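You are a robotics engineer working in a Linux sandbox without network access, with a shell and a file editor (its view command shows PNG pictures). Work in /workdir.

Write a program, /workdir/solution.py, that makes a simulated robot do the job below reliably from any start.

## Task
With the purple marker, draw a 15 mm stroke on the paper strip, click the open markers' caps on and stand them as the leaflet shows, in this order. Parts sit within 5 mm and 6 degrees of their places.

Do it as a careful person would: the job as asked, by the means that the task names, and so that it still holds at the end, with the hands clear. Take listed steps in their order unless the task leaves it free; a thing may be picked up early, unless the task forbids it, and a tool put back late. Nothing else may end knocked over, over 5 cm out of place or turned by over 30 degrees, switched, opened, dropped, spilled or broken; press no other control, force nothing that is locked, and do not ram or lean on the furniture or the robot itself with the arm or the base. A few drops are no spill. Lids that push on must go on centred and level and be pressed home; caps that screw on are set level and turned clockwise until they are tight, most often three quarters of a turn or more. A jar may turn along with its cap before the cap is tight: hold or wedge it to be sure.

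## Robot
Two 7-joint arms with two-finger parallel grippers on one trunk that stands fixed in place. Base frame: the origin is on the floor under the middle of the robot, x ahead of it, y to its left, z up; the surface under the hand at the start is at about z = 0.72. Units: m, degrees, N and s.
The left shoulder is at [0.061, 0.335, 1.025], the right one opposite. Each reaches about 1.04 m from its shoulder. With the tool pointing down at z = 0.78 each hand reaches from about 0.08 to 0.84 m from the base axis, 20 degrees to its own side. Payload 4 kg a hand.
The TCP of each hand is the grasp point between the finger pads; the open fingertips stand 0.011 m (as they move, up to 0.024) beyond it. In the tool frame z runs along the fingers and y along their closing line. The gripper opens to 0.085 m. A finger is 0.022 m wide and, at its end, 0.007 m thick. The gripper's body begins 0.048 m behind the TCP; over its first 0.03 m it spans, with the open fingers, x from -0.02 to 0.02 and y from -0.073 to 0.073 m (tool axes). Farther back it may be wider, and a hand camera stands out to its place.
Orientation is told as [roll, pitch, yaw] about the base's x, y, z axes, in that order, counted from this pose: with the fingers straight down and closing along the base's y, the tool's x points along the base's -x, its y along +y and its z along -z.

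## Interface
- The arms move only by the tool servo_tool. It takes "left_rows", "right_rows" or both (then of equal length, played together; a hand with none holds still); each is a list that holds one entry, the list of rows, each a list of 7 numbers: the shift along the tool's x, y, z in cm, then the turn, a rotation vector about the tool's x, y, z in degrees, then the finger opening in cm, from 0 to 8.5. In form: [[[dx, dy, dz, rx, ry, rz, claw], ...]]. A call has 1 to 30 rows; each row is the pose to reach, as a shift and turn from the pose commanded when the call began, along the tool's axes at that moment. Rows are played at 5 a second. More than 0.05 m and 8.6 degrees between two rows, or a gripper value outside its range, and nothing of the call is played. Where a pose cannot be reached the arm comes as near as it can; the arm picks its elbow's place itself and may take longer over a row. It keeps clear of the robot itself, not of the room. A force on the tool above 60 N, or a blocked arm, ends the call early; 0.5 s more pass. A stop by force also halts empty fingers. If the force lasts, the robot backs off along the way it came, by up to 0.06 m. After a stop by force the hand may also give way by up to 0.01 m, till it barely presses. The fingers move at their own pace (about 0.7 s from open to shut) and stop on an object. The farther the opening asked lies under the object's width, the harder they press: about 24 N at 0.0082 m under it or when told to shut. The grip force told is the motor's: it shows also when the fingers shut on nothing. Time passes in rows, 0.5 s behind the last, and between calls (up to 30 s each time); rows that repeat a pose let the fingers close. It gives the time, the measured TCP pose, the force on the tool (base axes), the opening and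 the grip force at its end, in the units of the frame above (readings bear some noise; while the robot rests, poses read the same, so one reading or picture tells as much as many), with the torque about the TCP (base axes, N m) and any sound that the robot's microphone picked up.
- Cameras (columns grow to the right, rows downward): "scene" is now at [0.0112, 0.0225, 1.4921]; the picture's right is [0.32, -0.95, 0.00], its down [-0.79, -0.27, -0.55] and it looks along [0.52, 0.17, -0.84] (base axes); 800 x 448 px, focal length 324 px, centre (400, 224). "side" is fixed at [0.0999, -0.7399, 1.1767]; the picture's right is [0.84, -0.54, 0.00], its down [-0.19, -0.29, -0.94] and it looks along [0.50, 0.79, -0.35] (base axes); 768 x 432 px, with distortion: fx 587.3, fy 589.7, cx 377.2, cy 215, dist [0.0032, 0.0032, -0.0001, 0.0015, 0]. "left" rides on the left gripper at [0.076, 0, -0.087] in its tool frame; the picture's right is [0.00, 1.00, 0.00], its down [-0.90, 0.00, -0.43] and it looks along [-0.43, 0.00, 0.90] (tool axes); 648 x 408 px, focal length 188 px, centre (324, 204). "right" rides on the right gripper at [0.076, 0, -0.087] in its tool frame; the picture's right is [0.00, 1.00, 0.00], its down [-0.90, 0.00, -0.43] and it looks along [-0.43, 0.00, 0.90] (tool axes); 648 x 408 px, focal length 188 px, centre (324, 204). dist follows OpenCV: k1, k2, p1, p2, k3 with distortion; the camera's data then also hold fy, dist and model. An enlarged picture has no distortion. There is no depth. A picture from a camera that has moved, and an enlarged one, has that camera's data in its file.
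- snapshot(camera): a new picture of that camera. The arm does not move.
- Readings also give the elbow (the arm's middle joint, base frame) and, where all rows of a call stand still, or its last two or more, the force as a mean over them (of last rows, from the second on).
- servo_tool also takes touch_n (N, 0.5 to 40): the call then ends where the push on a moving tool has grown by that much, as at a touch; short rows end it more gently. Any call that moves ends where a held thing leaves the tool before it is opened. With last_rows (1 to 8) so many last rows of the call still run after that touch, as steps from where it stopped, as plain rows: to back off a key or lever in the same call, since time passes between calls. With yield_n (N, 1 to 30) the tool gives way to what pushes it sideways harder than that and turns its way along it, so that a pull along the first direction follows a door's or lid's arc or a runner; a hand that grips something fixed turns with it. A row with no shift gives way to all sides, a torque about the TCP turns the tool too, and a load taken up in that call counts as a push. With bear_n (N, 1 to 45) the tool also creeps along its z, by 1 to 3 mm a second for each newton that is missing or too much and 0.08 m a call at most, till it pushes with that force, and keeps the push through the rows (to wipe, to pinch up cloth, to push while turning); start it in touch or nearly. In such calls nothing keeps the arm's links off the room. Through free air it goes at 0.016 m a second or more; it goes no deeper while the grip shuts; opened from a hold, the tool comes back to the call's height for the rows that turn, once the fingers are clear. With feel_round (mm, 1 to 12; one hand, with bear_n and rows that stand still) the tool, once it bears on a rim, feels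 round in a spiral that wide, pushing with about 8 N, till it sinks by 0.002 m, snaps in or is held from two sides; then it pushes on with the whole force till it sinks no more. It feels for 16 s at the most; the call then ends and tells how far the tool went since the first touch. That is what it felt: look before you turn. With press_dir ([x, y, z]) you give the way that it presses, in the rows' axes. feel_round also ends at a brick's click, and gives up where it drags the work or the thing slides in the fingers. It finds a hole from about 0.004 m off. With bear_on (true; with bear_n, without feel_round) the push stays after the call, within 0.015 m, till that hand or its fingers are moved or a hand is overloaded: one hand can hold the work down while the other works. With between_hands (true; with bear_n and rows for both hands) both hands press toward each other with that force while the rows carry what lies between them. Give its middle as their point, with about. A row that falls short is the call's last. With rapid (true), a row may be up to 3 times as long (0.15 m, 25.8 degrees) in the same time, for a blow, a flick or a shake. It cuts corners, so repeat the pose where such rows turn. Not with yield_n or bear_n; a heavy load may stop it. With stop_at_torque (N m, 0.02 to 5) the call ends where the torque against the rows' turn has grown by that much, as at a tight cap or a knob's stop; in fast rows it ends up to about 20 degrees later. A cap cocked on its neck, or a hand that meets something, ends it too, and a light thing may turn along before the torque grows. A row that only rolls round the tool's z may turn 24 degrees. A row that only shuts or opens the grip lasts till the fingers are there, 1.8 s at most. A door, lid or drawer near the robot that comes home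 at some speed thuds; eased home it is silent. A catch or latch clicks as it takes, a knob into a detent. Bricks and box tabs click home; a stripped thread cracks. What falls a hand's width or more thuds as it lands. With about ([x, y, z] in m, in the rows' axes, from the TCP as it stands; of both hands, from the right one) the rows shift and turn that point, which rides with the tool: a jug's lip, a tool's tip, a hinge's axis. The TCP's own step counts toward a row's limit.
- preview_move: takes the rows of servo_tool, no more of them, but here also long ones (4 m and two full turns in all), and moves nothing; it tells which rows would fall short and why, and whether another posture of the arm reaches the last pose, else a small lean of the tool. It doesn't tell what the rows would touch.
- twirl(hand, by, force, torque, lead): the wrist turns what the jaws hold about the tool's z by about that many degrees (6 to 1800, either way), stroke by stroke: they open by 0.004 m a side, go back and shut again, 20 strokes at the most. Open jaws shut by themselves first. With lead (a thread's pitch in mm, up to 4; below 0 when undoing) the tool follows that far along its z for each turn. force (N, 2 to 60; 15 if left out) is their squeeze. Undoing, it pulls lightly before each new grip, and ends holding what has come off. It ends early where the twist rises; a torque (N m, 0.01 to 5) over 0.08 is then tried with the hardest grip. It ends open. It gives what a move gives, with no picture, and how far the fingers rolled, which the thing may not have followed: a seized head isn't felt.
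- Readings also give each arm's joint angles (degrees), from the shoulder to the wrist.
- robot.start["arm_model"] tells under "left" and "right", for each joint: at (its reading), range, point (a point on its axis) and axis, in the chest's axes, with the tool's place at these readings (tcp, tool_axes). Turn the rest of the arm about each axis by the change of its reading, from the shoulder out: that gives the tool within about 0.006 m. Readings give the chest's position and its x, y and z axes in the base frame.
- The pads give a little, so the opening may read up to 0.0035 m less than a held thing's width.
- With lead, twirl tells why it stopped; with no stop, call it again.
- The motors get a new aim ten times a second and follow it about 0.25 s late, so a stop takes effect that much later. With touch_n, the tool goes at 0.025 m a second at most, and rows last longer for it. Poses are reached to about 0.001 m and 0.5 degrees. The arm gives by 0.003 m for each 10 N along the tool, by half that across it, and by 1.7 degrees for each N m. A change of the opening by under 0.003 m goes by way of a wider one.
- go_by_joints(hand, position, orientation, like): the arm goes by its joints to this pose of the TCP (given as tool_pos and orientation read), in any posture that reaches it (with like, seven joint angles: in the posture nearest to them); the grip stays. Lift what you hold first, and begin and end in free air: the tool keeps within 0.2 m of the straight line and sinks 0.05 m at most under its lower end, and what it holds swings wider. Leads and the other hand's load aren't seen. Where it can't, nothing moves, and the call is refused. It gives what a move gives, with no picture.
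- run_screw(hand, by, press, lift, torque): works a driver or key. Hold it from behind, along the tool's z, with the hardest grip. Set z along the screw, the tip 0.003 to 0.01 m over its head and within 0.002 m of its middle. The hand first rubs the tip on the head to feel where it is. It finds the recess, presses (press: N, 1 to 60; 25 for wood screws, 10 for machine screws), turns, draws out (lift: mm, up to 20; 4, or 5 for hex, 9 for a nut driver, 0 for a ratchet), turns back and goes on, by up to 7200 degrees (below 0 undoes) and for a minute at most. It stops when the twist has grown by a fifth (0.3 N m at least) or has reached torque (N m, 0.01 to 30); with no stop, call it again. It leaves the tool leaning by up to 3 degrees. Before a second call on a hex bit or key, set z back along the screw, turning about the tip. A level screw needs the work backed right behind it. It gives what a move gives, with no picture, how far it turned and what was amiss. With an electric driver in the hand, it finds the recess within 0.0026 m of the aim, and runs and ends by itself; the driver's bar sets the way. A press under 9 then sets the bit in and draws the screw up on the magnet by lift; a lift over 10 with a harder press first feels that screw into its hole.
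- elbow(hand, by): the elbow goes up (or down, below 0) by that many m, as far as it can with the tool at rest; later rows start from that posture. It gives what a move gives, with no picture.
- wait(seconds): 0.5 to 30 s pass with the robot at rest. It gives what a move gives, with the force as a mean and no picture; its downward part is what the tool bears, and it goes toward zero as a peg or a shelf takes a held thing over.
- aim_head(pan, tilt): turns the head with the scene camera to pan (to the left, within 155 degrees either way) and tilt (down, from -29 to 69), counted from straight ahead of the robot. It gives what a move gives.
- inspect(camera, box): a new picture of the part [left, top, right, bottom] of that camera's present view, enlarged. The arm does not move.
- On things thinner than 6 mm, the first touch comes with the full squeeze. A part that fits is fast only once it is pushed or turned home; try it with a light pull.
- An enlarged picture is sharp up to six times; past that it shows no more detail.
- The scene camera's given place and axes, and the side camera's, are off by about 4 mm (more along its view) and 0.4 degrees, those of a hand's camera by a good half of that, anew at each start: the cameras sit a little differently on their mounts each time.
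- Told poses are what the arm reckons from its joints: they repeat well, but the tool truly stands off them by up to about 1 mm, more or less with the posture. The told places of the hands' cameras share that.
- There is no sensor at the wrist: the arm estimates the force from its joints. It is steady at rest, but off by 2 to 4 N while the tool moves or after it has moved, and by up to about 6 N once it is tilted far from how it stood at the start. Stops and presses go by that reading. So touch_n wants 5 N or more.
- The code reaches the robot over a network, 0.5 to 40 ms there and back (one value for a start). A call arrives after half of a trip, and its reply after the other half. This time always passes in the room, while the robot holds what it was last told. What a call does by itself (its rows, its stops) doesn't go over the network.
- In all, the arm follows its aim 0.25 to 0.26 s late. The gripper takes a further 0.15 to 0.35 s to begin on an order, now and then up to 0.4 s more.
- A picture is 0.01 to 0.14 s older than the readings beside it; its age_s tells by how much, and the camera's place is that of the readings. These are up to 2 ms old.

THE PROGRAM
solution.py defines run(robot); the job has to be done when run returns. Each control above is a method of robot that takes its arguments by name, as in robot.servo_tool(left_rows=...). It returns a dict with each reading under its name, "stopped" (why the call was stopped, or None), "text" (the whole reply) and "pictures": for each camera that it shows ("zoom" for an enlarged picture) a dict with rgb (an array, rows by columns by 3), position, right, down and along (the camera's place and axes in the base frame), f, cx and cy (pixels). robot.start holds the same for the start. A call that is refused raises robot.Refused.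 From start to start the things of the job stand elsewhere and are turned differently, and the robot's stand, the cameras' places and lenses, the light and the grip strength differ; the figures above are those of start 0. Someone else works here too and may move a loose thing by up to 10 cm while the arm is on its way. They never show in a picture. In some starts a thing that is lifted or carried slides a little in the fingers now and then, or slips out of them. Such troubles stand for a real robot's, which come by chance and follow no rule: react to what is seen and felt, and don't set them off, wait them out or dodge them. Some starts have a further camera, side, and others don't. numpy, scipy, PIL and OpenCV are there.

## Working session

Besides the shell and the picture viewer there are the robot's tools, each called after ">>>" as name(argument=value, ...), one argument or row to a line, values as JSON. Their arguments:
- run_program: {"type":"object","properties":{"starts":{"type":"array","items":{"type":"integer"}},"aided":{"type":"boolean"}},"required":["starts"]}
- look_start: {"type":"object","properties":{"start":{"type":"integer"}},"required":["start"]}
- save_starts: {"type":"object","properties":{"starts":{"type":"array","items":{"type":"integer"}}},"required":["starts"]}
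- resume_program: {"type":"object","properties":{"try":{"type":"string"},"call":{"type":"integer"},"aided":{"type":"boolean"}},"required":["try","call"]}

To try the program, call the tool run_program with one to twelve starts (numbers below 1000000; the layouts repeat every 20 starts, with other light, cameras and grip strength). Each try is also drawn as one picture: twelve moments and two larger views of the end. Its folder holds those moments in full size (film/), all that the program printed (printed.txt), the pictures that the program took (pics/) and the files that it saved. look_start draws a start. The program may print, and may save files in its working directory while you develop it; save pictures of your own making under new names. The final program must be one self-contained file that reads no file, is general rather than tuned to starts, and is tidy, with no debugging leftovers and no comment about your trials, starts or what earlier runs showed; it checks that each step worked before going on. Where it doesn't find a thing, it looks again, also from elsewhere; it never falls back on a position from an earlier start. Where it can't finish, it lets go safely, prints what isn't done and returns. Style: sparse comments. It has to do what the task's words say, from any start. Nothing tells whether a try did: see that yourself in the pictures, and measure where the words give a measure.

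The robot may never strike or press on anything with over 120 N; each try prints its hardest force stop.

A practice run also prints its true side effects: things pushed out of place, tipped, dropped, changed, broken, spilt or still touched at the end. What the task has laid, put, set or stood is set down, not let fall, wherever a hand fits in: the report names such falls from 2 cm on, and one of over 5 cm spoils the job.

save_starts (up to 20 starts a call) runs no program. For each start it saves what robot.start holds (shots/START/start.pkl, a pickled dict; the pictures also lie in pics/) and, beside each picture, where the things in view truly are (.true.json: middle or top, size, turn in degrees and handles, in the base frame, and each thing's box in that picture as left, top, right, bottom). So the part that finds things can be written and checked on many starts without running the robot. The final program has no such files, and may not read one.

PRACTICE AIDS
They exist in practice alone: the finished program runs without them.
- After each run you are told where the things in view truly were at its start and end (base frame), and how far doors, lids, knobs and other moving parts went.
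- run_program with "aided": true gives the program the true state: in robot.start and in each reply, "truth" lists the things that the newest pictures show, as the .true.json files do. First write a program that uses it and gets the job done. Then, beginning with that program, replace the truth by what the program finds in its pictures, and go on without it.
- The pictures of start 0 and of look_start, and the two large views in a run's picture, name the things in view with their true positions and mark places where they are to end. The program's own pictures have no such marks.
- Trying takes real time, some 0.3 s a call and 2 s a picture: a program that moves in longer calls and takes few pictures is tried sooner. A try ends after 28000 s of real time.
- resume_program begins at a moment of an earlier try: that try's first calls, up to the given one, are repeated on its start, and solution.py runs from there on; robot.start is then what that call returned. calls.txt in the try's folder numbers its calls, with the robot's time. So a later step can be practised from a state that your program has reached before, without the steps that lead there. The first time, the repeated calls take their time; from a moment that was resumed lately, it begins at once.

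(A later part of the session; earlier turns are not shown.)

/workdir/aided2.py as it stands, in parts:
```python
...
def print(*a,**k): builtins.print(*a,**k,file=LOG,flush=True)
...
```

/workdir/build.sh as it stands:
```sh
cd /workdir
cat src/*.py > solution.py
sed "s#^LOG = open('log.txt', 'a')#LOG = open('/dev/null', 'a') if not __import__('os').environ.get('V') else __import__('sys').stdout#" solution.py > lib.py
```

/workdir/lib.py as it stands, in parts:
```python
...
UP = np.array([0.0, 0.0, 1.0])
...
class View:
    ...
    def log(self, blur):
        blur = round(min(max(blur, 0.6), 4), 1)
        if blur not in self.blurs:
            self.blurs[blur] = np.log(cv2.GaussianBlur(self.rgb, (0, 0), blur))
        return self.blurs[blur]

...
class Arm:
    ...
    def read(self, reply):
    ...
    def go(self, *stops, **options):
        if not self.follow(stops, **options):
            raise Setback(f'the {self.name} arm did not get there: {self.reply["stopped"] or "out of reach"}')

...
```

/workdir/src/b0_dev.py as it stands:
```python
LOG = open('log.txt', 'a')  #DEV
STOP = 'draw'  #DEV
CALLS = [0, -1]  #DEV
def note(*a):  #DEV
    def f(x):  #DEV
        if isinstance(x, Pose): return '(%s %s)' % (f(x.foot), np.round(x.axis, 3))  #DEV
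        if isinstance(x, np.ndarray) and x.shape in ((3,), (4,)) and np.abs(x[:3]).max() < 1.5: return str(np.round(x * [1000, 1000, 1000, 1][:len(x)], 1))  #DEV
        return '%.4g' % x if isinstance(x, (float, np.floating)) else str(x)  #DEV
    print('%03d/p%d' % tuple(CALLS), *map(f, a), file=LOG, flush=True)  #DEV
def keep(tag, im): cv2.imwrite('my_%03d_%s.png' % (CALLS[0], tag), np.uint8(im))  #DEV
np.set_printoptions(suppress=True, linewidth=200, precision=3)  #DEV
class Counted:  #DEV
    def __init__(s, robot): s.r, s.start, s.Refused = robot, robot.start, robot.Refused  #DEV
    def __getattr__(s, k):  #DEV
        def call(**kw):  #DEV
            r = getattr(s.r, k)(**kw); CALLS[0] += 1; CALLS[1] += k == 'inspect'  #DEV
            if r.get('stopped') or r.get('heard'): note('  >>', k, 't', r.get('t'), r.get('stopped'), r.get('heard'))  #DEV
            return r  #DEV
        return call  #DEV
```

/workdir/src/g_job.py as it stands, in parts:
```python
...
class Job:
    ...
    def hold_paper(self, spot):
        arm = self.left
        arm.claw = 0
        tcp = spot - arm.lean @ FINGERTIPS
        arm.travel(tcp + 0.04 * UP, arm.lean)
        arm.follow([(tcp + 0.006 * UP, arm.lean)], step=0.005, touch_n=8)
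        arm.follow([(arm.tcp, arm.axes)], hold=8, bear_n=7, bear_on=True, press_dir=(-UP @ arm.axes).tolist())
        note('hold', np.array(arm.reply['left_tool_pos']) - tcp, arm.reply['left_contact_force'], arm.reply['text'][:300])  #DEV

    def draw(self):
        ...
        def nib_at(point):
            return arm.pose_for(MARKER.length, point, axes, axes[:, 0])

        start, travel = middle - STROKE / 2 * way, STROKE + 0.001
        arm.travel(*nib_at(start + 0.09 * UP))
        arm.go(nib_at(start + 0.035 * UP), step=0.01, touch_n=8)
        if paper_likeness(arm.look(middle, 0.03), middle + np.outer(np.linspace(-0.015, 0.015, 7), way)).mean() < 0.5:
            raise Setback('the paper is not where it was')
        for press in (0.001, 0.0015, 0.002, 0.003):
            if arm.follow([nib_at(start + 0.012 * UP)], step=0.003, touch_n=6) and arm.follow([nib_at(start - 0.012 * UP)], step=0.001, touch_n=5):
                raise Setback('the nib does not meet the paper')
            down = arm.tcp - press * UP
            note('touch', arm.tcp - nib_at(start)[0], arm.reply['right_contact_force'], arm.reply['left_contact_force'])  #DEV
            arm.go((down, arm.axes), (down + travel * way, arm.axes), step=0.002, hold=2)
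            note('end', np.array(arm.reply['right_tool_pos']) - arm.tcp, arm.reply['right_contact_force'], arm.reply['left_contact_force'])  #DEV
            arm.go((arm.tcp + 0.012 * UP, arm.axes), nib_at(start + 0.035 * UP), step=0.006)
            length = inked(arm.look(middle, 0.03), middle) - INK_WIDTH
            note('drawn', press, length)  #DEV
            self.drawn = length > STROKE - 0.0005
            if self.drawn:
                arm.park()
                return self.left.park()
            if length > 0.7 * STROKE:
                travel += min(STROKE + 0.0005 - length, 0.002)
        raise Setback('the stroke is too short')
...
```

View /workdir/tmp/a.png

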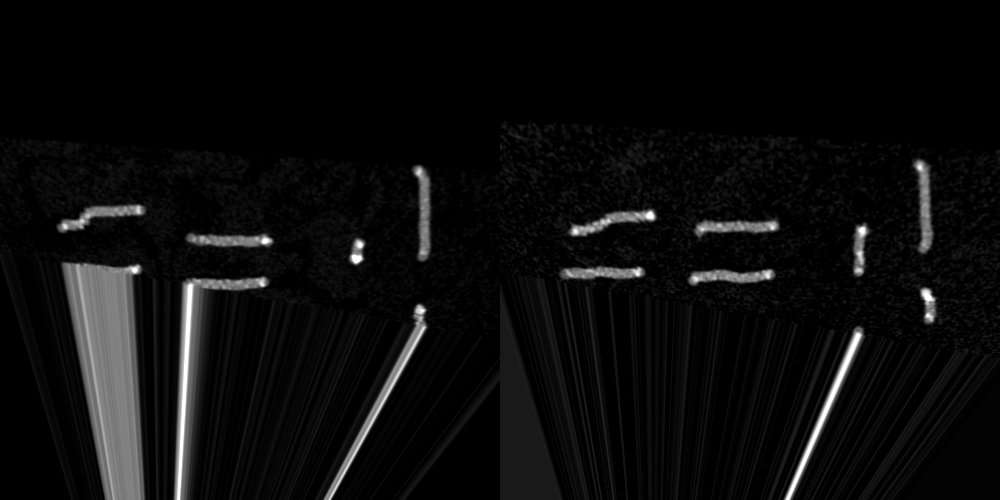

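```bash
cd /workdir && python3 - <<'E'
p='src/g_job.py'; s=open(p).read()
s=s.replace("for press in (0.001, 0.0015, 0.002, 0.003):","for press in (0.0006, 0.001, 0.002, 0.003):")
a=s.index("            down = arm.tcp - press"); b=s.index("            length = inked")
s=s[:a]+'''            down = arm.tcp - press * UP
            end = down + travel * way
            note('touch', arm.tcp - nib_at(start)[0], arm.reply['right_contact_force'], arm.reply['left_contact_force'])  #DEV
            arm.go(*[(tcp, arm.axes) for tcp in (down, end, end, end + 0.011 * UP)], nib_at(start + 0.035 * UP), step=0.006)
'''+s[b:]
s=s.replace("arm.reply['left_contact_force'], arm.reply['text'][:300])","arm.reply['left_contact_force'])")
open(p,'w').write(s)
p='src/b0_dev.py'; s=open(p).read()
s=s.replace("STOP = 'draw'","STOP = ''")
open(p,'w').write(s)
E
sh build.sh
for s in 200 202 206; do echo == $s; grep -E " meet | depth |SETBACK|click| stands" runs/018_start$s/log.txt | sed 's/^[0-9]*\///' | cut -c1-130 | awk '{printf "%s\n",$0}' | grep -v -E "stands|click" | tr -s ' ' | paste - - | head -12; done
```

```text
== 200
p18 meet ([-58.5 -0.1 16. ] [ 1. 0. -0.012]) 0.5265 ([-7.2 -0.2 36.1] [ 0.35 0. -0.937]) 0.6044	p20 depth 0.0355 [-1.1, 0.0, -0.1]
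p27 meet ([-57.7 -0.2 15.6] [ 1. 0. -0.006]) 0.527 ([-7.9 -0.2 36.7] [ 0.338 0. -0.941]) 0.6511	p30 depth 0.0355 [0.7, -1.5, 0.2]
p37 meet ([-57.6 -0.2 14.1] [1. 0. 0.006]) 0.5319 ([-6.7 0. 36. ] [ 0.351 0. -0.936]) 0.6347	p39 depth 0.0355 [0.5, -0.8, -0.5]
p46 meet ([-58.9 -0.2 14.5] [ 1. -0. 0.005]) 0.4965 ([-8.2 -0.2 36.3] [ 0.343 0. -0.939]) 0.6069	p48 depth 0.0355 [-0.6, 0.0, -0.2]
p55 meet ([-58.5 -0.2 14.8] [ 1. 0. -0.002]) 0.5333 ([-8. -0. 36.4] [ 0.351 0. -0.936]) 0.6207	p57 depth 0.0355 [0.3, 0.0, -0.5]
p64 meet ([-57.6 -0.2 13.9] [ 1. -0. 0.004]) 0.5273 ([-8.2 -0.2 36.5] [ 0.334 0. -0.943]) 0.6283	p67 depth 0.0355 [-0.6, 0.2, 0.1]
p74 meet ([-58.6 -0.2 14.6] [ 1. 0. -0.006]) 0.5417 ([-7.1 -0.2 36.6] [ 0.336 0. -0.942]) 0.596	p76 depth 0.0355 [0.5, 0.8, -1.1]
p84 meet ([-57.7 -0.2 14.2] [ 1. 0. -0.009]) 0.5103 ([-7.3 -0. 36.9] [ 0.337 0. -0.942]) 0.5765	p86 depth 0.0355 [-0.2, -0.5, 0.1]
== 202
p18 meet ([-56.9 -0.1 16.3] [1. 0. 0.006]) 0.5299 ([-7.6 0.1 36.7] [ 0.35 0. -0.937]) 0.6433	p21 depth 0.0355 [0.0, -1.0, -0.1]
p28 meet ([-59.3 -0.1 16.4] [1. 0. 0.001]) 0.5611 ([-7. 0. 35.9] [ 0.35 0. -0.937]) 0.6718	p30 depth 0.0355 [0.5, -1.2, 1.1]
p37 meet ([-58.2 0. 15. ] [ 1. -0. 0.007]) 0.5472 ([-8. -0.2 35.9] [ 0.345 0. -0.938]) 0.6528	p40 depth 0.0355 [-1.5, -1.4, -0.8]
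p47 meet ([-58.4 -0.3 15.3] [ 1. -0. 0.003]) 0.5406 ([-7.6 0.2 37.2] [ 0.321 0. -0.947]) 0.6152	p49 depth 0.0355 [0.6, -2.1, 0.9]
p56 meet ([-57.8 -0.3 15.1] [ 1. 0. -0.001]) 0.5737 ([-7.4 0.2 35.1] [ 0.343 0. -0.939]) 0.6368	p59 depth 0.0355 [0.3, -1.5, 0.8]
p66 meet ([-58.5 -0.1 15. ] [1. 0. 0.007]) 0.5631 ([-6.5 -0.1 36. ] [ 0.353 0. -0.935]) 0.6421	p68 meet ([-58.5 -0.1 15. ] [1. 0. 0.007]) 0.5677 ([-6.6 -0.1 35.6] [ 0.347 0. -0.938]) 0.6496
p70 depth 0.0355 [-1.6, -1.6, -0.9]	p77 meet ([-58.1 -0.3 15.2] [1. 0. 0.]) 0.5747 ([-7.5 0.1 35.9] [ 0.346 0. -0.938]) 0.6455
p80 depth 0.0355 [-0.3, -2.1, -1.0]	p88 meet ([-58.8 -0.2 16.3] [1. 0. 0.003]) 0.5038 ([-7.7 0. 35.5] [ 0.343 -0. -0.939]) 0.6166
p90 depth 0.0355 [-0.6, -1.8, 0.2]	
== 206
p20 meet ([-56.9 -0.4 16.6] [ 1. 0. -0.006]) 0.4759 ([-8. -0.1 36.8] [ 0.344 -0. -0.939]) 0.6385	p22 depth 0.0355 [-1.0, -0.5, 0.3]
p29 meet ([-58. -0.6 17.1] [1. 0. 0.009]) 0.4515 ([-8.3 -0.1 35.8] [ 0.347 0. -0.938]) 0.6296	p31 meet ([-58.2 -0.7 17.9] [1. 0. 0.001]) 0.4698 ([-8.1 -0. 35.6] [ 0.351 0. -0.936]) 0.6337
p33 depth 0.0355 [-2.4, -0.9, 2.3]	p40 meet ([-58.4 -0.3 14.3] [ 1. -0. 0.026]) 0.4433 ([-7.4 -0.2 36.9] [ 0.333 0. -0.943]) 0.6179
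p42 depth 0.0355 [1.6, -0.1, 2.0]	p49 meet ([-58.2 -0.4 16.6] [1. 0. 0.002]) 0.4348 ([-8.3 -0.2 36.9] [ 0.344 -0. -0.939]) 0.5745
p51 depth 0.0355 [-0.5, -0.1, 0.5]	p58 meet ([-58.1 -0.5 17.2] [ 1. 0. -0.003]) 0.483 ([-7.7 -0.3 37.1] [ 0.343 0. -0.939]) 0.6111
p60 depth 0.03008 [-0.8, 0.2, 2.5]	p67 meet ([-58.3 -0.4 17.6] [ 1. 0. -0.008]) 0.4462 ([-8.3 -0.1 37.4] [ 0.335 0. -0.942]) 0.6182
p69 depth 0.0355 [-0.2, 0.5, 2.2]	p76 meet ([-60. -0.4 17.7] [ 1. -0. 0.005]) 0.4544 ([-7.6 -0.1 36.5] [ 0.344 0. -0.939]) 0.6194
p78 meet ([-59.9 -0.4 18.6] [ 1. 0. -0.005]) 0.4872 ([-7.5 -0.1 36.7] [ 0.34 0. -0.941]) 0.6207	p80 depth 0.03171 [0.8, 1.5, 2.5]
p88 meet ([-57.9 -0.4 17. ] [ 1. 0. -0.003]) 0.4477 ([-6. -0.1 36.3] [ 0.34 0. -0.94]) 0.5673	p90 meet ([-57.9 -0.4 17.1] [ 1. 0. -0.004]) 0.4577 ([-6.3 -0.4 35.9] [ 0.343 0. -0.939]) 0.5448
p92 depth 0.0355 [0.4, 1.3, 2.2]	
```

```bash
cd /workdir
cat > lg.py <<'E'
# summary of logs: python3 lg.py 021
import sys,glob,re
for d in sorted(glob.glob(f'runs/{sys.argv[1]}*')):
    L=open(d+'/log.txt').read()
    f=lambda p:[float(x) for x in re.findall(p,L)]
    mn=lambda x:round(min(x),2) if x else None
    print(d[-3:],'drawn',[round(x*1000,1) for x in f(r'drawn \S+ (\S+)')],'mount',[round(x,2) for x in f(r'mount \[.*?\] (\S+)\n')],'mclose',mn(f(r'marker close \[.*?\] (\S+)')),'cclose',mn(f(r'cap close \[.*?\] (\S+)')),
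      'meet',mn(f(r'meet \(.*?\) (\S+)')),mn(f(r'meet \(.*?\) \S+ \(.*?\) (\S+)')),'hole',mn(f(r'hole \[.*?\] (\S+)')),mn(f(r'hole \[.*?\] \S+ (\S+)')),mn(f(r'hole \[.*?\] \S+ \S+ \(.*?\) (\S+)')),
      'depth',[int(x*1000) for x in f(r' depth (\S+)') if x<0.035],'stands',mn(f(r'stands \[.*?\] (\S+)')),'setbacks',L.count('SETBACK'))
E
python3 lg.py 018
```

```text
200 drawn [15.5] mount [0.61, 0.68] mclose 0.67 cclose 0.46 meet 0.5 0.58 hole 0.51 0.5 0.48 depth [] stands 0.45 setbacks 0
201 drawn [15.7] mount [0.63, 0.6] mclose 0.72 cclose 0.57 meet 0.55 0.62 hole 0.62 0.79 0.56 depth [] stands 0.6 setbacks 6
202 drawn [14.9] mount [0.71, 0.74] mclose 0.7 cclose 0.46 meet 0.5 0.62 hole 0.53 0.76 0.47 depth [] stands 0.44 setbacks 0
203 drawn [16.2] mount [0.6, 0.66] mclose 0.73 cclose 0.49 meet 0.54 0.63 hole 0.59 0.82 0.53 depth [] stands 0.46 setbacks 6
204 drawn [] mount [0.61, 0.7] mclose 0.74 cclose None meet None None hole None None None depth [] stands None setbacks 1
205 drawn [8.9, 11.7, 11.4] mount [0.63, 0.7] mclose 0.73 cclose None meet None None hole None None None depth [] stands None setbacks 1
206 drawn [12.4, 16.7] mount [0.66, 0.6] mclose 0.61 cclose 0.43 meet 0.43 0.54 hole 0.52 0.56 0.51 depth [30, 31] stands 0.39 setbacks 0
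207 drawn [] mount [0.67, 0.65] mclose 0.76 cclose None meet None None hole None None None depth [] stands None setbacks 1
208 drawn [13.4, 13.4, 14.2] mount [0.69, 0.7] mclose 0.69 cclose 0.55 meet 0.48 0.59 hole 0.6 0.83 0.56 depth [] stands 0.51 setbacks 6
209 drawn [3.7, 15.5] mount [0.72, 0.64] mclose 0.72 cclose 0.54 meet 0.51 0.61 hole 0.64 0.9 0.54 depth [] stands 0.51 setbacks 6
```

>>> run_program(
  starts=[210,211,212,213,214,215,216,217,218,219],
)

```text
start 210: the program ran to its end; ended at 620 s after 350 calls; force stops 0; side effects: none; picture: runs/021_start210/film.png
truly, at the start (base frame, m): purple marker middle [0.518, -0.216, 0.738], turned -88.0 degrees; paper strip middle [0.625, -0.028, 0.726], its own corners [[0.476, 0.018, 0.72], [0.477, -0.075, 0.738], [0.774, -0.071, 0.741], [0.773, 0.023, 0.724]], 100% lying open; bamboo stand middle [0.572, 0.063, 0.745], turned -23.0 degrees; yellow marker middle [0.521, -0.309, 0.738], turned -88.0 degrees; orange marker middle [0.517, -0.154, 0.738], turned -88.0 degrees; pink marker middle [0.522, -0.371, 0.738], turned -89.0 degrees; lime marker middle [0.52, -0.278, 0.738], turned -89.0 degrees; teal marker middle [0.517, -0.185, 0.738], turned -89.0 degrees; brown marker middle [0.522, -0.339, 0.738], turned -88.0 degrees; grey marker middle [0.519, -0.247, 0.738], turned -88.0 degrees; yellow marker cap middle [0.502, 0.327, 0.745], turned -88.0 degrees; orange marker cap middle [0.547, 0.286, 0.745], turned -88.0 degrees; pink marker cap middle [0.5, 0.411, 0.745], turned -88.0 degrees; purple marker cap middle [0.545, 0.37, 0.745], turned -88.0 degrees; lime marker cap middle [0.503, 0.285, 0.745], turned -88.0 degrees; teal marker cap middle [0.544, 0.412, 0.745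], turned -88.0 degrees
truly, at the end (base frame, m): purple marker middle [0.64, 0.066, 0.796], turned 33.0 degrees; paper strip middle [0.626, -0.027, 0.727], its own corners [[0.477, 0.017, 0.72], [0.479, -0.076, 0.738], [0.776, -0.07, 0.742], [0.773, 0.024, 0.724]], 100% lying open; bamboo stand middle [0.572, 0.063, 0.745], turned -22.0 degrees; yellow marker middle [0.524, 0.114, 0.794], turned 34.0 degrees; orange marker middle [0.562, 0.098, 0.795], turned -10.0 degrees; pink marker middle [0.601, 0.083, 0.795], turned 10.0 degrees; lime marker middle [0.506, 0.072, 0.795], turned 10.0 degrees; teal marker middle [0.545, 0.056, 0.795], turned 11.0 degrees; brown marker middle [0.583, 0.04, 0.796], turned -36.0 degrees; grey marker middle [0.623, 0.024, 0.796], turned -14.0 degrees; yellow marker cap middle [0.524, 0.115, 0.849], turned -86.0 degrees; orange marker cap middle [0.562, 0.099, 0.85], turned -85.0 degrees; pink marker cap middle [0.601, 0.084, 0.851], turned -87.0 degrees; purple marker cap middle [0.639, 0.067, 0.851], turned -88.0 degrees; lime marker cap middle [0.505, 0.073, 0.85], turned -85.0 degrees; teal marker cap middle [0.544, 0.057, 0.851], turned -86.0 degrees
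[np.True_, np.True_, np.True_, np.True_, np.True_, np.True_, np.True_, np.True_]

start 211: the program ran to its end; ended at 622 s after 350 calls; force stops 0; side effects: none; picture: runs/021_start211/film.png
truly, at the start (base frame, m): purple marker middle [0.454, -0.086, 0.738], turned -88.0 degrees; paper strip middle [0.575, 0.073, 0.724], its own corners [[0.426, 0.119, 0.722], [0.426, 0.026, 0.736], [0.723, 0.031, 0.742], [0.723, 0.122, 0.72]], 100% lying open; bamboo stand middle [0.496, 0.181, 0.745], turned -19.0 degrees; yellow marker middle [0.458, -0.179, 0.738], turned -88.0 degrees; orange marker middle [0.452, -0.024, 0.738], turned -88.0 degrees; pink marker middle [0.46, -0.241, 0.738], turned -88.0 degrees; lime marker middle [0.457, -0.148, 0.738], turned -88.0 degrees; teal marker middle [0.453, -0.055, 0.738], turned -88.0 degrees; brown marker middle [0.459, -0.209, 0.738], turned -88.0 degrees; grey marker middle [0.455, -0.117, 0.738], turned -88.0 degrees; yellow marker cap middle [0.431, 0.456, 0.745], turned -88.0 degrees; orange marker cap middle [0.477, 0.416, 0.745], turned -88.0 degrees; pink marker cap middle [0.428, 0.54, 0.745], turned -88.0 degrees; purple marker cap middle [0.473, 0.5, 0.745], turned -88.0 degrees; lime marker cap middle [0.433, 0.414, 0.745], turned -88.0 degrees; teal marker cap middle [0.472, 0.542, 0.745], turned -88.0 degrees
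truly, at the end (base frame, m): purple marker middle [0.564, 0.188, 0.796], turned 33.0 degrees; paper strip middle [0.575, 0.072, 0.724], its own corners [[0.426, 0.119, 0.722], [0.427, 0.025, 0.736], [0.723, 0.031, 0.743], [0.723, 0.122, 0.72]], 100% lying open; bamboo stand middle [0.496, 0.181, 0.744], turned -19.0 degrees; yellow marker middle [0.444, 0.229, 0.794], turned 39.0 degrees; orange marker middle [0.484, 0.215, 0.795], turned -18.0 degrees; pink marker middle [0.524, 0.202, 0.796], turned 12.0 degrees; lime marker middle [0.43, 0.185, 0.794], turned 11.0 degrees; teal marker middle [0.47, 0.172, 0.795], turned 8.0 degrees; brown marker middle [0.51, 0.158, 0.795], turned -33.0 degrees; grey marker middle [0.549, 0.145, 0.796], turned -17.0 degrees; yellow marker cap middle [0.443, 0.229, 0.85], turned -86.0 degrees; orange marker cap middle [0.483, 0.215, 0.85], turned -87.0 degrees; pink marker cap middle [0.524, 0.202, 0.851], turned -87.0 degrees; purple marker cap middle [0.563, 0.188, 0.852], turned -85.0 degrees; lime marker cap middle [0.429, 0.185, 0.849], turned -85.0 degrees; teal marker cap middle [0.469, 0.172, 0.85], turned -87.0 degrees
[np.True_, np.True_, np.True_, np.True_, np.True_, np.True_, np.True_, np.True_]

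start 212: the program ran to its end; ended at 643 s after 355 calls; force stops 0; side effects: none; picture: runs/021_start212/film.png
truly, at the start (base frame, m): purple marker middle [0.549, -0.07, 0.738], turned -90.0 degrees; paper strip middle [0.675, 0.072, 0.726], its own corners [[0.527, 0.121, 0.72], [0.526, 0.029, 0.742], [0.823, 0.025, 0.737], [0.824, 0.119, 0.72]], 100% lying open; bamboo stand middle [0.644, 0.211, 0.743], turned 73.0 degrees; yellow marker middle [0.549, -0.163, 0.738], turned -90.0 degrees; orange marker middle [0.549, -0.008, 0.738], turned -90.0 degrees; pink marker middle [0.55, -0.225, 0.738], turned -90.0 degrees; lime marker middle [0.549, -0.132, 0.738], turned -90.0 degrees; teal marker middle [0.549, -0.039, 0.738], turned -90.0 degrees; brown marker middle [0.549, -0.192, 0.738], turned -90.0 degrees; grey marker middle [0.549, -0.101, 0.738], turned -90.0 degrees; yellow marker cap middle [0.545, 0.474, 0.745], turned -90.0 degrees; orange marker cap middle [0.589, 0.432, 0.745], turned -90.0 degrees; pink marker cap middle [0.545, 0.558, 0.745], turned -90.0 degrees; purple marker cap middle [0.589, 0.516, 0.745], turned -90.0 degrees; lime marker cap middle [0.545, 0.432, 0.745], turned -90.0 degrees; teal marker cap middle [0.589, 0.558, 0.745], turned -90.0 degrees
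truly, at the end (base frame, m): purple marker middle [0.634, 0.28, 0.794], turned 33.0 degrees; paper strip middle [0.675, 0.073, 0.726], its own corners [[0.528, 0.124, 0.72], [0.526, 0.032, 0.743], [0.823, 0.024, 0.737], [0.824, 0.118, 0.72]], 100% lying open; bamboo stand middle [0.644, 0.211, 0.743], turned 73.0 degrees; yellow marker middle [0.598, 0.159, 0.794], turned 30.0 degrees; orange marker middle [0.609, 0.2, 0.794], turned -12.0 degrees; pink marker middle [0.622, 0.24, 0.794], turned 9.0 degrees; lime marker middle [0.642, 0.147, 0.794], turned 9.0 degrees; teal marker middle [0.654, 0.186, 0.794], turned 9.0 degrees; brown marker middle [0.666, 0.226, 0.794], turned -35.0 degrees; grey marker middle [0.678, 0.267, 0.794], turned -14.0 degrees; yellow marker cap middle [0.597, 0.159, 0.849], turned -88.0 degrees; orange marker cap middle [0.609, 0.2, 0.849], turned -89.0 degrees; pink marker cap middle [0.621, 0.24, 0.849], turned -89.0 degrees; purple marker cap middle [0.633, 0.28, 0.849], turned -87.0 degrees; lime marker cap middle [0.641, 0.147, 0.85], turned -87.0 degrees; teal marker cap middle [0.653, 0.186, 0.85], turned -89.0 degrees
grey: the marker and its hole do not show; looking again
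[np.True_, np.True_, np.True_, np.True_, np.True_, np.True_, np.True_, np.True_]

start 213: the program ran to its end; ended at 631 s after 351 calls; force stops 0; side effects: none; picture: runs/021_start213/film.png
truly, at the start (base frame, m): purple marker middle [0.598, -0.187, 0.738], turned -91.0 degrees; paper strip middle [0.725, -0.027, 0.724], its own corners [[0.576, 0.018, 0.722], [0.577, -0.075, 0.736], [0.874, -0.072, 0.733], [0.873, 0.023, 0.721]], 100% lying open; bamboo stand middle [0.596, 0.085, 0.743], turned -24.0 degrees; yellow marker middle [0.596, -0.28, 0.738], turned -91.0 degrees; orange marker middle [0.6, -0.125, 0.738], turned -91.0 degrees; pink marker middle [0.595, -0.342, 0.738], turned -91.0 degrees; lime marker middle [0.597, -0.249, 0.738], turned -91.0 degrees; teal marker middle [0.599, -0.156, 0.738], turned -91.0 degrees; brown marker middle [0.595, -0.309, 0.738], turned -91.0 degrees; grey marker middle [0.598, -0.218, 0.738], turned -91.0 degrees; yellow marker cap middle [0.609, 0.356, 0.745], turned -91.0 degrees; orange marker cap middle [0.652, 0.313, 0.745], turned -91.0 degrees; pink marker cap middle [0.611, 0.44, 0.745], turned -91.0 degrees; purple marker cap middle [0.654, 0.397, 0.745], turned -91.0 degrees; lime marker cap middle [0.608, 0.314, 0.745], turned -91.0 degrees; teal marker cap middle [0.655, 0.439, 0.745], turned -91.0 degrees
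truly, at the end (base frame, m): purple marker middle [0.666, 0.086, 0.794], turned 34.0 degrees; paper strip middle [0.725, -0.027, 0.724], its own corners [[0.576, 0.018, 0.722], [0.577, -0.075, 0.736], [0.874, -0.072, 0.732], [0.873, 0.023, 0.721]], 100% lying open; bamboo stand middle [0.596, 0.085, 0.743], turned -24.0 degrees; yellow marker middle [0.55, 0.137, 0.794], turned 32.0 degrees; orange marker middle [0.589, 0.12, 0.794], turned -14.0 degrees; pink marker middle [0.628, 0.103, 0.794], turned 8.0 degrees; lime marker middle [0.532, 0.095, 0.794], turned 9.0 degrees; teal marker middle [0.571, 0.078, 0.794], turned 10.0 degrees; brown marker middle [0.609, 0.06, 0.794], turned -36.0 degrees; grey marker middle [0.647, 0.043, 0.794], turned -15.0 degrees; yellow marker cap middle [0.55, 0.137, 0.849], turned -89.0 degrees; orange marker cap middle [0.589, 0.12, 0.849], turned -91.0 degrees; pink marker cap middle [0.628, 0.103, 0.849], turned -91.0 degrees; purple marker cap middle [0.666, 0.086, 0.849], turned -91.0 degrees; lime marker cap middle [0.532, 0.095, 0.849], turned -91.0 degrees; teal marker cap middle [0.571, 0.078, 0.849], turned -90.0 degrees
[np.True_, np.True_, np.True_, np.True_, np.True_, np.True_, np.True_, np.True_]

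start 214: the program ran to its end; ended at 641 s after 365 calls; force stops 0; side effects: none; picture: runs/021_start214/film.png
truly, at the start (base frame, m): purple marker middle [0.531, -0.146, 0.738], turned -90.0 degrees; paper strip middle [0.675, 0.023, 0.724], its own corners [[0.526, 0.069, 0.72], [0.527, -0.024, 0.738], [0.824, -0.022, 0.733], [0.823, 0.073, 0.72]], 100% lying open; bamboo stand middle [0.561, 0.212, 0.743], turned 76.0 degrees; yellow marker middle [0.53, -0.239, 0.738], turned -90.0 degrees; orange marker middle [0.531, -0.084, 0.738], turned -90.0 degrees; pink marker middle [0.529, -0.301, 0.738], turned -91.0 degrees; lime marker middle [0.53, -0.208, 0.738], turned -91.0 degrees; teal marker middle [0.531, -0.115, 0.738], turned -91.0 degrees; brown marker middle [0.53, -0.269, 0.738], turned -91.0 degrees; grey marker middle [0.53, -0.177, 0.738], turned -90.0 degrees; yellow marker cap middle [0.534, 0.397, 0.745], turned -91.0 degrees; orange marker cap middle [0.577, 0.355, 0.745], turned -91.0 degrees; pink marker cap middle [0.534, 0.481, 0.745], turned -91.0 degrees; purple marker cap middle [0.578, 0.439, 0.745], turned -91.0 degrees; lime marker cap middle [0.533, 0.355, 0.745], turned -91.0 degrees; teal marker cap middle [0.578, 0.481, 0.745], turned -91.0 degrees
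truly, at the end (base frame, m): purple marker middle [0.548, 0.28, 0.794], turned 34.0 degrees; paper strip middle [0.675, 0.022, 0.724], its own corners [[0.526, 0.068, 0.72], [0.527, -0.025, 0.738], [0.824, -0.023, 0.733], [0.823, 0.072, 0.72]], 100% lying open; bamboo stand middle [0.561, 0.212, 0.743], turned 76.0 degrees; yellow marker middle [0.518, 0.157, 0.794], turned 36.0 degrees; orange marker middle [0.527, 0.198, 0.794], turned -14.0 degrees; pink marker middle [0.537, 0.239, 0.794], turned 9.0 degrees; lime marker middle [0.562, 0.146, 0.794], turned 9.0 degrees; teal marker middle [0.572, 0.187, 0.794], turned 9.0 degrees; brown marker middle [0.582, 0.228, 0.794], turned -34.0 degrees; grey marker middle [0.592, 0.269, 0.794], turned -14.0 degrees; yellow marker cap middle [0.518, 0.157, 0.849], turned -89.0 degrees; orange marker cap middle [0.527, 0.198, 0.849], turned -89.0 degrees; pink marker cap middle [0.537, 0.239, 0.849], turned -89.0 degrees; purple marker cap middle [0.548, 0.28, 0.849], turned -90.0 degrees; lime marker cap middle [0.562, 0.146, 0.849], turned -89.0 degrees; teal marker cap middle [0.572, 0.187, 0.849], turned -90.0 degrees
[np.True_, np.True_, np.True_, np.True_, np.True_, np.True_, np.True_, np.True_]

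start 215: the program ran to its end; ended at 640 s after 370 calls; force stops 0; side effects: none; picture: runs/021_start215/film.png
truly, at the start (base frame, m): purple marker middle [0.568, -0.157, 0.738], turned -95.0 degrees; paper strip middle [0.724, 0.023, 0.724], its own corners [[0.575, 0.069, 0.72], [0.577, -0.025, 0.738], [0.874, -0.021, 0.735], [0.872, 0.073, 0.72]], 100% lying open; bamboo stand middle [0.606, 0.134, 0.743], turned -11.0 degrees; yellow marker middle [0.56, -0.25, 0.738], turned -95.0 degrees; orange marker middle [0.573, -0.095, 0.738], turned -95.0 degrees; pink marker middle [0.555, -0.312, 0.738], turned -95.0 degrees; lime marker middle [0.563, -0.219, 0.738], turned -95.0 degrees; teal marker middle [0.571, -0.126, 0.738], turned -95.0 degrees; brown marker middle [0.558, -0.279, 0.738], turned -95.0 degrees; grey marker middle [0.565, -0.188, 0.738], turned -95.0 degrees; yellow marker cap middle [0.612, 0.384, 0.745], turned -95.0 degrees; orange marker cap middle [0.653, 0.339, 0.745], turned -95.0 degrees; pink marker cap middle [0.619, 0.468, 0.745], turned -95.0 degrees; purple marker cap middle [0.66, 0.423, 0.745], turned -95.0 degrees; lime marker cap middle [0.609, 0.343, 0.745], turned -95.0 degrees; teal marker cap middle [0.663, 0.464, 0.745], turned -95.0 degrees
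truly, at the end (base frame, m): purple marker middle [0.673, 0.15, 0.794], turned 30.0 degrees; paper strip middle [0.725, 0.021, 0.724], its own corners [[0.576, 0.068, 0.72], [0.576, -0.025, 0.737], [0.873, -0.024, 0.736], [0.873, 0.07, 0.72]], 100% lying open; bamboo stand middle [0.606, 0.134, 0.743], turned -11.0 degrees; yellow marker middle [0.549, 0.174, 0.794], turned 29.0 degrees; orange marker middle [0.591, 0.167, 0.794], turned -20.0 degrees; pink marker middle [0.632, 0.158, 0.794], turned 7.0 degrees; lime marker middle [0.541, 0.128, 0.794], turned 7.0 degrees; teal marker middle [0.582, 0.121, 0.794], turned 11.0 degrees; brown marker middle [0.623, 0.112, 0.794], turned -35.0 degrees; grey marker middle [0.665, 0.104, 0.794], turned -15.0 degrees; yellow marker cap middle [0.549, 0.174, 0.849], turned -97.0 degrees; orange marker cap middle [0.591, 0.167, 0.849], turned -98.0 degrees; pink marker cap middle [0.632, 0.158, 0.849], turned -97.0 degrees; purple marker cap middle [0.673, 0.15, 0.849], turned -96.0 degrees; lime marker cap middle [0.541, 0.128, 0.849], turned -97.0 degrees; teal marker cap middle [0.582, 0.121, 0.849], turned -95.0 degrees
[np.True_, np.True_, np.True_, np.True_, np.True_, np.True_, np.True_, np.True_]

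start 216: the program ran to its end; ended at 624 s after 368 calls; force stops 0; side effects: none; picture: runs/021_start216/film.png
truly, at the start (base frame, m): purple marker middle [0.529, -0.164, 0.738], turned -88.0 degrees; paper strip middle [0.625, 0.023, 0.724], its own corners [[0.476, 0.069, 0.72], [0.477, -0.024, 0.738], [0.774, -0.022, 0.733], [0.773, 0.073, 0.72]], 100% lying open; bamboo stand middle [0.492, 0.143, 0.743], turned 36.0 degrees; yellow marker middle [0.532, -0.257, 0.738], turned -88.0 degrees; orange marker middle [0.527, -0.102, 0.738], turned -88.0 degrees; pink marker middle [0.534, -0.319, 0.738], turned -88.0 degrees; lime marker middle [0.531, -0.226, 0.738], turned -88.0 degrees; teal marker middle [0.528, -0.133, 0.738], turned -88.0 degrees; brown marker middle [0.533, -0.286, 0.738], turned -88.0 degrees; grey marker middle [0.53, -0.195, 0.738], turned -88.0 degrees; yellow marker cap middle [0.509, 0.379, 0.745], turned -88.0 degrees; orange marker cap middle [0.554, 0.339, 0.745], turned -88.0 degrees; pink marker cap middle [0.506, 0.463, 0.745], turned -88.0 degrees; purple marker cap middle [0.552, 0.423, 0.745], turned -88.0 degrees; lime marker cap middle [0.51, 0.337, 0.745], turned -88.0 degrees; teal marker cap middle [0.55, 0.464, 0.745], turned -88.0 degrees
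truly, at the end (base frame, m): purple marker middle [0.527, 0.204, 0.794], turned 33.0 degrees; paper strip middle [0.624, 0.021, 0.724], its own corners [[0.476, 0.069, 0.72], [0.476, -0.024, 0.738], [0.773, -0.026, 0.733], [0.773, 0.068, 0.72]], 97% lying open; bamboo stand middle [0.492, 0.143, 0.743], turned 36.0 degrees; yellow marker middle [0.424, 0.13, 0.794], turned 34.0 degrees; orange marker middle [0.458, 0.154, 0.794], turned -16.0 degrees; pink marker middle [0.492, 0.18, 0.794], turned 9.0 degrees; lime marker middle [0.451, 0.094, 0.794], turned 9.0 degrees; teal marker middle [0.485, 0.117, 0.794], turned 8.0 degrees; brown marker middle [0.519, 0.141, 0.794], turned -33.0 degrees; grey marker middle [0.553, 0.167, 0.794], turned -13.0 degrees; yellow marker cap middle [0.424, 0.13, 0.849], turned -85.0 degrees; orange marker cap middle [0.458, 0.154, 0.849], turned -88.0 degrees; pink marker cap middle [0.492, 0.18, 0.849], turned -87.0 degrees; purple marker cap middle [0.527, 0.204, 0.849], turned -86.0 degrees; lime marker cap middle [0.451, 0.094, 0.849], turned -88.0 degrees; teal marker cap middle [0.485, 0.117, 0.849], turned -87.0 degrees
[np.True_, np.True_, np.True_, np.True_, np.True_, np.True_, np.True_, np.True_]

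start 217: the program ran to its end; ended at 624 s after 353 calls; force stops 0; side effects: none; picture: runs/021_start217/film.png
truly, at the start (base frame, m): purple marker middle [0.527, -0.198, 0.738], turned -92.0 degrees; paper strip middle [0.675, -0.028, 0.724], its own corners [[0.525, 0.018, 0.722], [0.527, -0.076, 0.735], [0.824, -0.073, 0.733], [0.822, 0.022, 0.72]], 100% lying open; bamboo stand middle [0.548, 0.074, 0.743], turned -126.0 degrees; yellow marker middle [0.524, -0.291, 0.738], turned -92.0 degrees; orange marker middle [0.529, -0.136, 0.738], turned -92.0 degrees; pink marker middle [0.523, -0.353, 0.738], turned -92.0 degrees; lime marker middle [0.525, -0.26, 0.738], turned -92.0 degrees; teal marker middle [0.528, -0.167, 0.738], turned -92.0 degrees; brown marker middle [0.523, -0.32, 0.738], turned -92.0 degrees; grey marker middle [0.526, -0.229, 0.738], turned -92.0 degrees; yellow marker cap middle [0.541, 0.345, 0.745], turned -92.0 degrees; orange marker cap middle [0.584, 0.302, 0.745], turned -92.0 degrees; pink marker cap middle [0.543, 0.429, 0.745], turned -92.0 degrees; purple marker cap middle [0.586, 0.386, 0.745], turned -92.0 degrees; lime marker cap middle [0.54, 0.303, 0.745], turned -92.0 degrees; teal marker cap middle [0.587, 0.428, 0.745], turned -92.0 degrees
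truly, at the end (base frame, m): purple marker middle [0.535, 0.006, 0.794], turned 30.0 degrees; paper strip middle [0.675, -0.028, 0.724], its own corners [[0.526, 0.017, 0.722], [0.528, -0.076, 0.736], [0.825, -0.072, 0.733], [0.823, 0.023, 0.72]], 100% lying open; bamboo stand middle [0.548, 0.074, 0.743], turned -126.0 degrees; yellow marker middle [0.609, 0.108, 0.794], turned 31.0 degrees; orange marker middle [0.585, 0.074, 0.794], turned -15.0 degrees; pink marker middle [0.56, 0.041, 0.794], turned 8.0 degrees; lime marker middle [0.573, 0.134, 0.794], turned 9.0 degrees; teal marker middle [0.547, 0.101, 0.794], turned 12.0 degrees; brown marker middle [0.522, 0.067, 0.794], turned -35.0 degrees; grey marker middle [0.498, 0.034, 0.794], turned -15.0 degrees; yellow marker cap middle [0.609, 0.108, 0.849], turned -91.0 degrees; orange marker cap middle [0.585, 0.074, 0.849], turned -92.0 degrees; pink marker cap middle [0.56, 0.041, 0.849], turned -91.0 degrees; purple marker cap middle [0.535, 0.006, 0.849], turned -91.0 degrees; lime marker cap middle [0.573, 0.134, 0.849], turned -91.0 degrees; teal marker cap middle [0.547, 0.101, 0.849], turned -92.0 degrees
[np.True_, np.True_, np.True_, np.True_, np.True_, np.True_, np.True_, np.True_]

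start 218: the program ran to its end; ended at 610 s after 349 calls; force stops 0; side effects: none; picture: runs/021_start218/film.png
truly, at the start (base frame, m): purple marker middle [0.6, -0.141, 0.738], turned -89.0 degrees; paper strip middle [0.725, 0.023, 0.724], its own corners [[0.576, 0.068, 0.722], [0.578, -0.025, 0.738], [0.875, -0.021, 0.734], [0.873, 0.074, 0.72]], 100% lying open; bamboo stand middle [0.607, 0.128, 0.743], turned 111.0 degrees; yellow marker middle [0.602, -0.234, 0.738], turned -89.0 degrees; orange marker middle [0.599, -0.079, 0.738], turned -89.0 degrees; pink marker middle [0.604, -0.296, 0.738], turned -89.0 degrees; lime marker middle [0.602, -0.203, 0.738], turned -89.0 degrees; teal marker middle [0.6, -0.11, 0.738], turned -89.0 degrees; brown marker middle [0.603, -0.263, 0.738], turned -89.0 degrees; grey marker middle [0.601, -0.172, 0.738], turned -89.0 degrees; yellow marker cap middle [0.586, 0.402, 0.745], turned -89.0 degrees; orange marker cap middle [0.631, 0.361, 0.745], turned -89.0 degrees; pink marker cap middle [0.584, 0.486, 0.745], turned -89.0 degrees; purple marker cap middle [0.629, 0.445, 0.745], turned -89.0 degrees; lime marker cap middle [0.587, 0.36, 0.745], turned -89.0 degrees; teal marker cap middle [0.628, 0.487, 0.745], turned -89.0 degrees
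truly, at the end (base frame, m): purple marker middle [0.557, 0.177, 0.794], turned 40.0 degrees; paper strip middle [0.725, 0.023, 0.724], its own corners [[0.576, 0.068, 0.722], [0.578, -0.025, 0.738], [0.875, -0.021, 0.734], [0.873, 0.074, 0.72]], 100% lying open; bamboo stand middle [0.607, 0.128, 0.743], turned 111.0 degrees; yellow marker middle [0.603, 0.059, 0.794], turned 34.0 degrees; orange marker middle [0.587, 0.098, 0.794], turned -15.0 degrees; pink marker middle [0.572, 0.137, 0.794], turned 13.0 degrees; lime marker middle [0.645, 0.075, 0.794], turned 11.0 degrees; teal marker middle [0.63, 0.115, 0.794], turned 7.0 degrees; brown marker middle [0.615, 0.153, 0.794], turned -35.0 degrees; grey marker middle [0.6, 0.192, 0.794], turned -9.0 degrees; yellow marker cap middle [0.603, 0.059, 0.849], turned -85.0 degrees; orange marker cap middle [0.587, 0.098, 0.849], turned -88.0 degrees; pink marker cap middle [0.572, 0.137, 0.849], turned -85.0 degrees; purple marker cap middle [0.557, 0.177, 0.849], turned -87.0 degrees; lime marker cap middle [0.645, 0.075, 0.849], turned -85.0 degrees; teal marker cap middle [0.63, 0.115, 0.849], turned -88.0 degrees
[np.True_, np.True_, np.True_, np.True_, np.True_, np.True_, np.True_, np.True_]

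start 219: the program ran to its end; ended at 633 s after 351 calls; force stops 0; side effects: none; picture: runs/021_start219/film.png
truly, at the start (base frame, m): purple marker middle [0.635, -0.244, 0.738], turned -88.0 degrees; paper strip middle [0.725, -0.077, 0.724], its own corners [[0.576, -0.031, 0.72], [0.577, -0.124, 0.738], [0.874, -0.122, 0.733], [0.873, -0.027, 0.72]], 100% lying open; bamboo stand middle [0.642, 0.077, 0.744], turned 157.0 degrees; yellow marker middle [0.638, -0.337, 0.738], turned -88.0 degrees; orange marker middle [0.634, -0.182, 0.738], turned -88.0 degrees; pink marker middle [0.64, -0.399, 0.738], turned -88.0 degrees; lime marker middle [0.637, -0.306, 0.738], turned -88.0 degrees; teal marker middle [0.635, -0.213, 0.738], turned -88.0 degrees; brown marker middle [0.639, -0.367, 0.738], turned -88.0 degrees; grey marker middle [0.636, -0.275, 0.738], turned -88.0 degrees; yellow marker cap middle [0.619, 0.299, 0.745], turned -88.0 degrees; orange marker cap middle [0.664, 0.258, 0.745], turned -88.0 degrees; pink marker cap middle [0.616, 0.383, 0.745], turned -88.0 degrees; purple marker cap middle [0.661, 0.342, 0.745], turned -88.0 degrees; lime marker cap middle [0.62, 0.257, 0.745], turned -88.0 degrees; teal marker cap middle [0.66, 0.384, 0.745], turned -88.0 degrees
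truly, at the end (base frame, m): purple marker middle [0.572, 0.075, 0.794], turned 35.0 degrees; paper strip middle [0.726, -0.079, 0.724], its own corners [[0.577, -0.032, 0.72], [0.577, -0.125, 0.738], [0.874, -0.125, 0.733], [0.874, -0.03, 0.72]], 99% lying open; bamboo stand middle [0.642, 0.076, 0.744], turned 157.0 degrees; yellow marker middle [0.688, 0.024, 0.796], turned 37.0 degrees; orange marker middle [0.649, 0.041, 0.795], turned -13.0 degrees; pink marker middle [0.61, 0.058, 0.795], turned 10.0 degrees; lime marker middle [0.706, 0.066, 0.796], turned 10.0 degrees; teal marker middle [0.667, 0.083, 0.796], turned 10.0 degrees; brown marker middle [0.629, 0.101, 0.795], turned -34.0 degrees; grey marker middle [0.59, 0.117, 0.795], turned -13.0 degrees; yellow marker cap middle [0.687, 0.024, 0.851], turned -86.0 degrees; orange marker cap middle [0.648, 0.041, 0.851], turned -86.0 degrees; pink marker cap middle [0.609, 0.058, 0.85], turned -85.0 degrees; purple marker cap middle [0.571, 0.075, 0.849], turned -85.0 degrees; lime marker cap middle [0.705, 0.066, 0.852], turned -88.0 degrees; teal marker cap middle [0.666, 0.083, 0.851], turned -87.0 degrees
[np.True_, np.True_, np.True_, np.True_, np.True_, np.True_, np.True_, np.True_]
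```

```bash
cd /workdir && mkdir -p keep && cp -r src keep/src_021 && cp solution.py keep/solution_021.py; python3 lg.py 021; grep -B3 -A3 SETBACK runs/021_start212/log.txt | cut -c1-200; grep -h " stroke " runs/021*/log.txt | cut -c1-90
```

```text
210 drawn [16.7] mount [0.63, 0.65] mclose 0.68 cclose 0.41 meet 0.44 0.53 hole 0.53 0.55 0.52 depth [29] stands 0.39 setbacks 0
211 drawn [-1.3, 15.7] mount [0.6, 0.75] mclose 0.71 cclose 0.41 meet 0.52 0.62 hole 0.54 0.69 0.54 depth [] stands 0.33 setbacks 0
212 drawn [16.7] mount [0.64, 0.7] mclose 0.67 cclose 0.43 meet 0.5 0.59 hole 0.0 0.71 0.52 depth [] stands 0.44 setbacks 1
213 drawn [15.7] mount [0.68, 0.74] mclose 0.69 cclose 0.47 meet 0.48 0.57 hole 0.5 0.53 0.48 depth [] stands 0.36 setbacks 0
214 drawn [0.2, 16.5] mount [0.65, 0.65] mclose 0.67 cclose 0.43 meet 0.48 0.58 hole 0.49 0.83 0.53 depth [] stands 0.44 setbacks 0
215 drawn [14.9] mount [0.68, 0.69] mclose 0.69 cclose 0.48 meet 0.51 0.58 hole 0.57 0.63 0.49 depth [] stands 0.36 setbacks 0
216 drawn [16.8] mount [0.66, 0.7] mclose 0.73 cclose 0.42 meet 0.5 0.59 hole 0.54 0.57 0.49 depth [30] stands 0.44 setbacks 0
217 drawn [15.2] mount [0.66, 0.62] mclose 0.71 cclose 0.46 meet 0.5 0.59 hole 0.49 0.77 0.54 depth [] stands 0.39 setbacks 0
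218 drawn [15.2] mount [0.67, 0.71] mclose 0.71 cclose 0.36 meet 0.49 0.63 hole 0.51 0.58 0.54 depth [] stands 0.44 setbacks 0
219 drawn [15.3] mount [0.7, 0.72] mclose 0.69 cclose 0.41 meet 0.41 0.55 hole 0.51 0.75 0.51 depth [] stands 0.42 setbacks 0
328/p82 click [  1.5  -0.8 -31.8] snap [-2.2, -0.5, 12.1]
334/p83 stand [645.2 211.5 765.8  73.6] 0.5432 0.716
337/p84 grey hole [645.2 211.5 765.8  73.6] 0 0.8525 ([-44.6   0.4 134.7] [ 0.351  0.    -0.937]) 0.5628 off [ 0.1  0.  10.7]
337/p84 SETBACK grey the marker and its hole do not show
343/p85 stand [645.  211.5 765.5  73.7] 0.5484 0.7157
346/p86 grey hole [644.9 211.5 765.3  73.4] 0.5379 0.8475 ([-43.7   0.2 132.7] [ 0.353  0.    -0.936]) 0.5691 off [-0.4 -0.2 14.4]
348/p86 depth 0.0355 [-1.2, 0.3, 0.3]
031/p11 stroke [704. -10. 721.] -100 hold [544. -25. 721.] 44 49
031/p11 stroke [636.  90. 721.] -100 hold [476.  90. 721.] 80 83
031/p11 stroke [708.  90. 721.] -100 hold [548.  90. 721.] 41 73
031/p11 stroke [780. -10. 721.] -115 hold [600. -25. 721.] 61 33
031/p11 stroke [708.  42. 721.] -100 hold [548.  42. 721.] 136 83
031/p11 stroke [762.  40. 721.] -115 hold [592.  40. 721.] 44 53
031/p11 stroke [668.  40. 721.] -100 hold [508.  40. 721.] 158 102
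031/p11 stroke [746. -10. 721.] -100 hold [586. -25. 721.] 130 59
031/p11 stroke [725.  42. 721.] -100 hold None 41 26
031/p11 stroke [754. -60. 721.] -100 hold [594. -60. 721.] 74 42
```

```bash
cd /workdir && for s in 211 214 215; do grep -E " touch | tint |drawn|>> .*row" runs/021_start$s/log.txt | sed 's/stopped in row \([0-9]*\).*/stop row \1/' | head -8 | cut -c1-130; done; grep -h "cap close" runs/021*/log.txt | tr -d '[]' | awk '{print $2,$8,$9,($8+$9)/2}' | sort -k4 -n | head -5; grep -H " stands " runs/021*/log.txt | tr -d '[]' | awk '{print $1,$2,$7}' | sort -k3 -n | head -6;  grep -h " cap \[" runs/021*/log.txt | grep -v "\[\]" | sed 's/.*\/p[0-9]* //; s/\] .*//' | tr -d '[,' | awk '{if(!($1 in m)||$3<m[$1])m[$1]=$3; if($4>x[$1])x[$1]=$4} END{for(k in m)print k,m[k],x[k]}'
```

```text
039/p12   >> servo_tool t 76.3 stop row 18
039/p12 touch [-0.6  0.4  0.3] [-1.0, -0.9, 2.1] [-2.4, 0.3, 6.6]
041/p13 tint [-0.006, 0.008, 0.016, 0.031] [[1.0, 1.0]]
041/p13 drawn 0.0006 -0.0013
043/p13   >> servo_tool t 85.4 stop row 17
043/p13 touch [0.5 0.9 0.3] [-0.2, -0.9, 2.2] [-1.5, 0.2, 7.3]
045/p14 tint [-0.006, 0.009, 0.111, 0.209] [[69.0, 11.0]]
045/p14 drawn 0.001 0.0157
039/p12   >> servo_tool t 78.8 stop row 19
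039/p12 touch [-0.1  0.6 -0.2] [2.3, -0.6, 0.5] [-1.3, 1.1, 7.7]
041/p13 tint [-0.002, 0.004, 0.015, 0.046] [[7.0, 4.0]]
041/p13 drawn 0.0006 0.0002
043/p13   >> servo_tool t 88.2 stop row 19
043/p13 touch [ 0.1 -0.2 -0.1] [1.7, 0.1, 0.6] [-0.8, 1.3, 7.5]
045/p14 tint [-0.002, 0.009, 0.097, 0.248] [[72.0, 16.0]]
045/p14 drawn 0.001 0.01654
039/p12   >> servo_tool t 78.2 stop row 16
039/p12 touch [0.1 0.4 1.2] [1.7, 4.2, 3.3] [-1.5, 0.1, 7.1]
041/p13 tint [-0.004, 0.006, 0.063, 0.128] [[66.0, 10.0]]
041/p13 drawn 0.0006 0.01487
grey 0.3631 0.3755 0.3693
grey 0.4113 0.4509 0.4311
grey 0.4058 0.4676 0.4367
grey 0.4184 0.5058 0.4621
grey 0.4334 0.4935 0.46345
runs/021_start211/log.txt:349/p87 grey 0.3326
runs/021_start215/log.txt:369/p96 grey 0.3568
runs/021_start213/log.txt:350/p88 grey 0.3618
runs/021_start211/log.txt:349/p87 pink 0.3739
runs/021_start210/log.txt:346/p87 grey 0.385
runs/021_start217/log.txt:352/p89 grey 0.3869
lime 0.48 0.45
orange 0.53 0.45
brown 0.42 0.46
purple 0.41 0.45
grey 0.34 0.48
yellow 0.44 0.22
pink 0.22 0.4
teal 0.44 0.42
```

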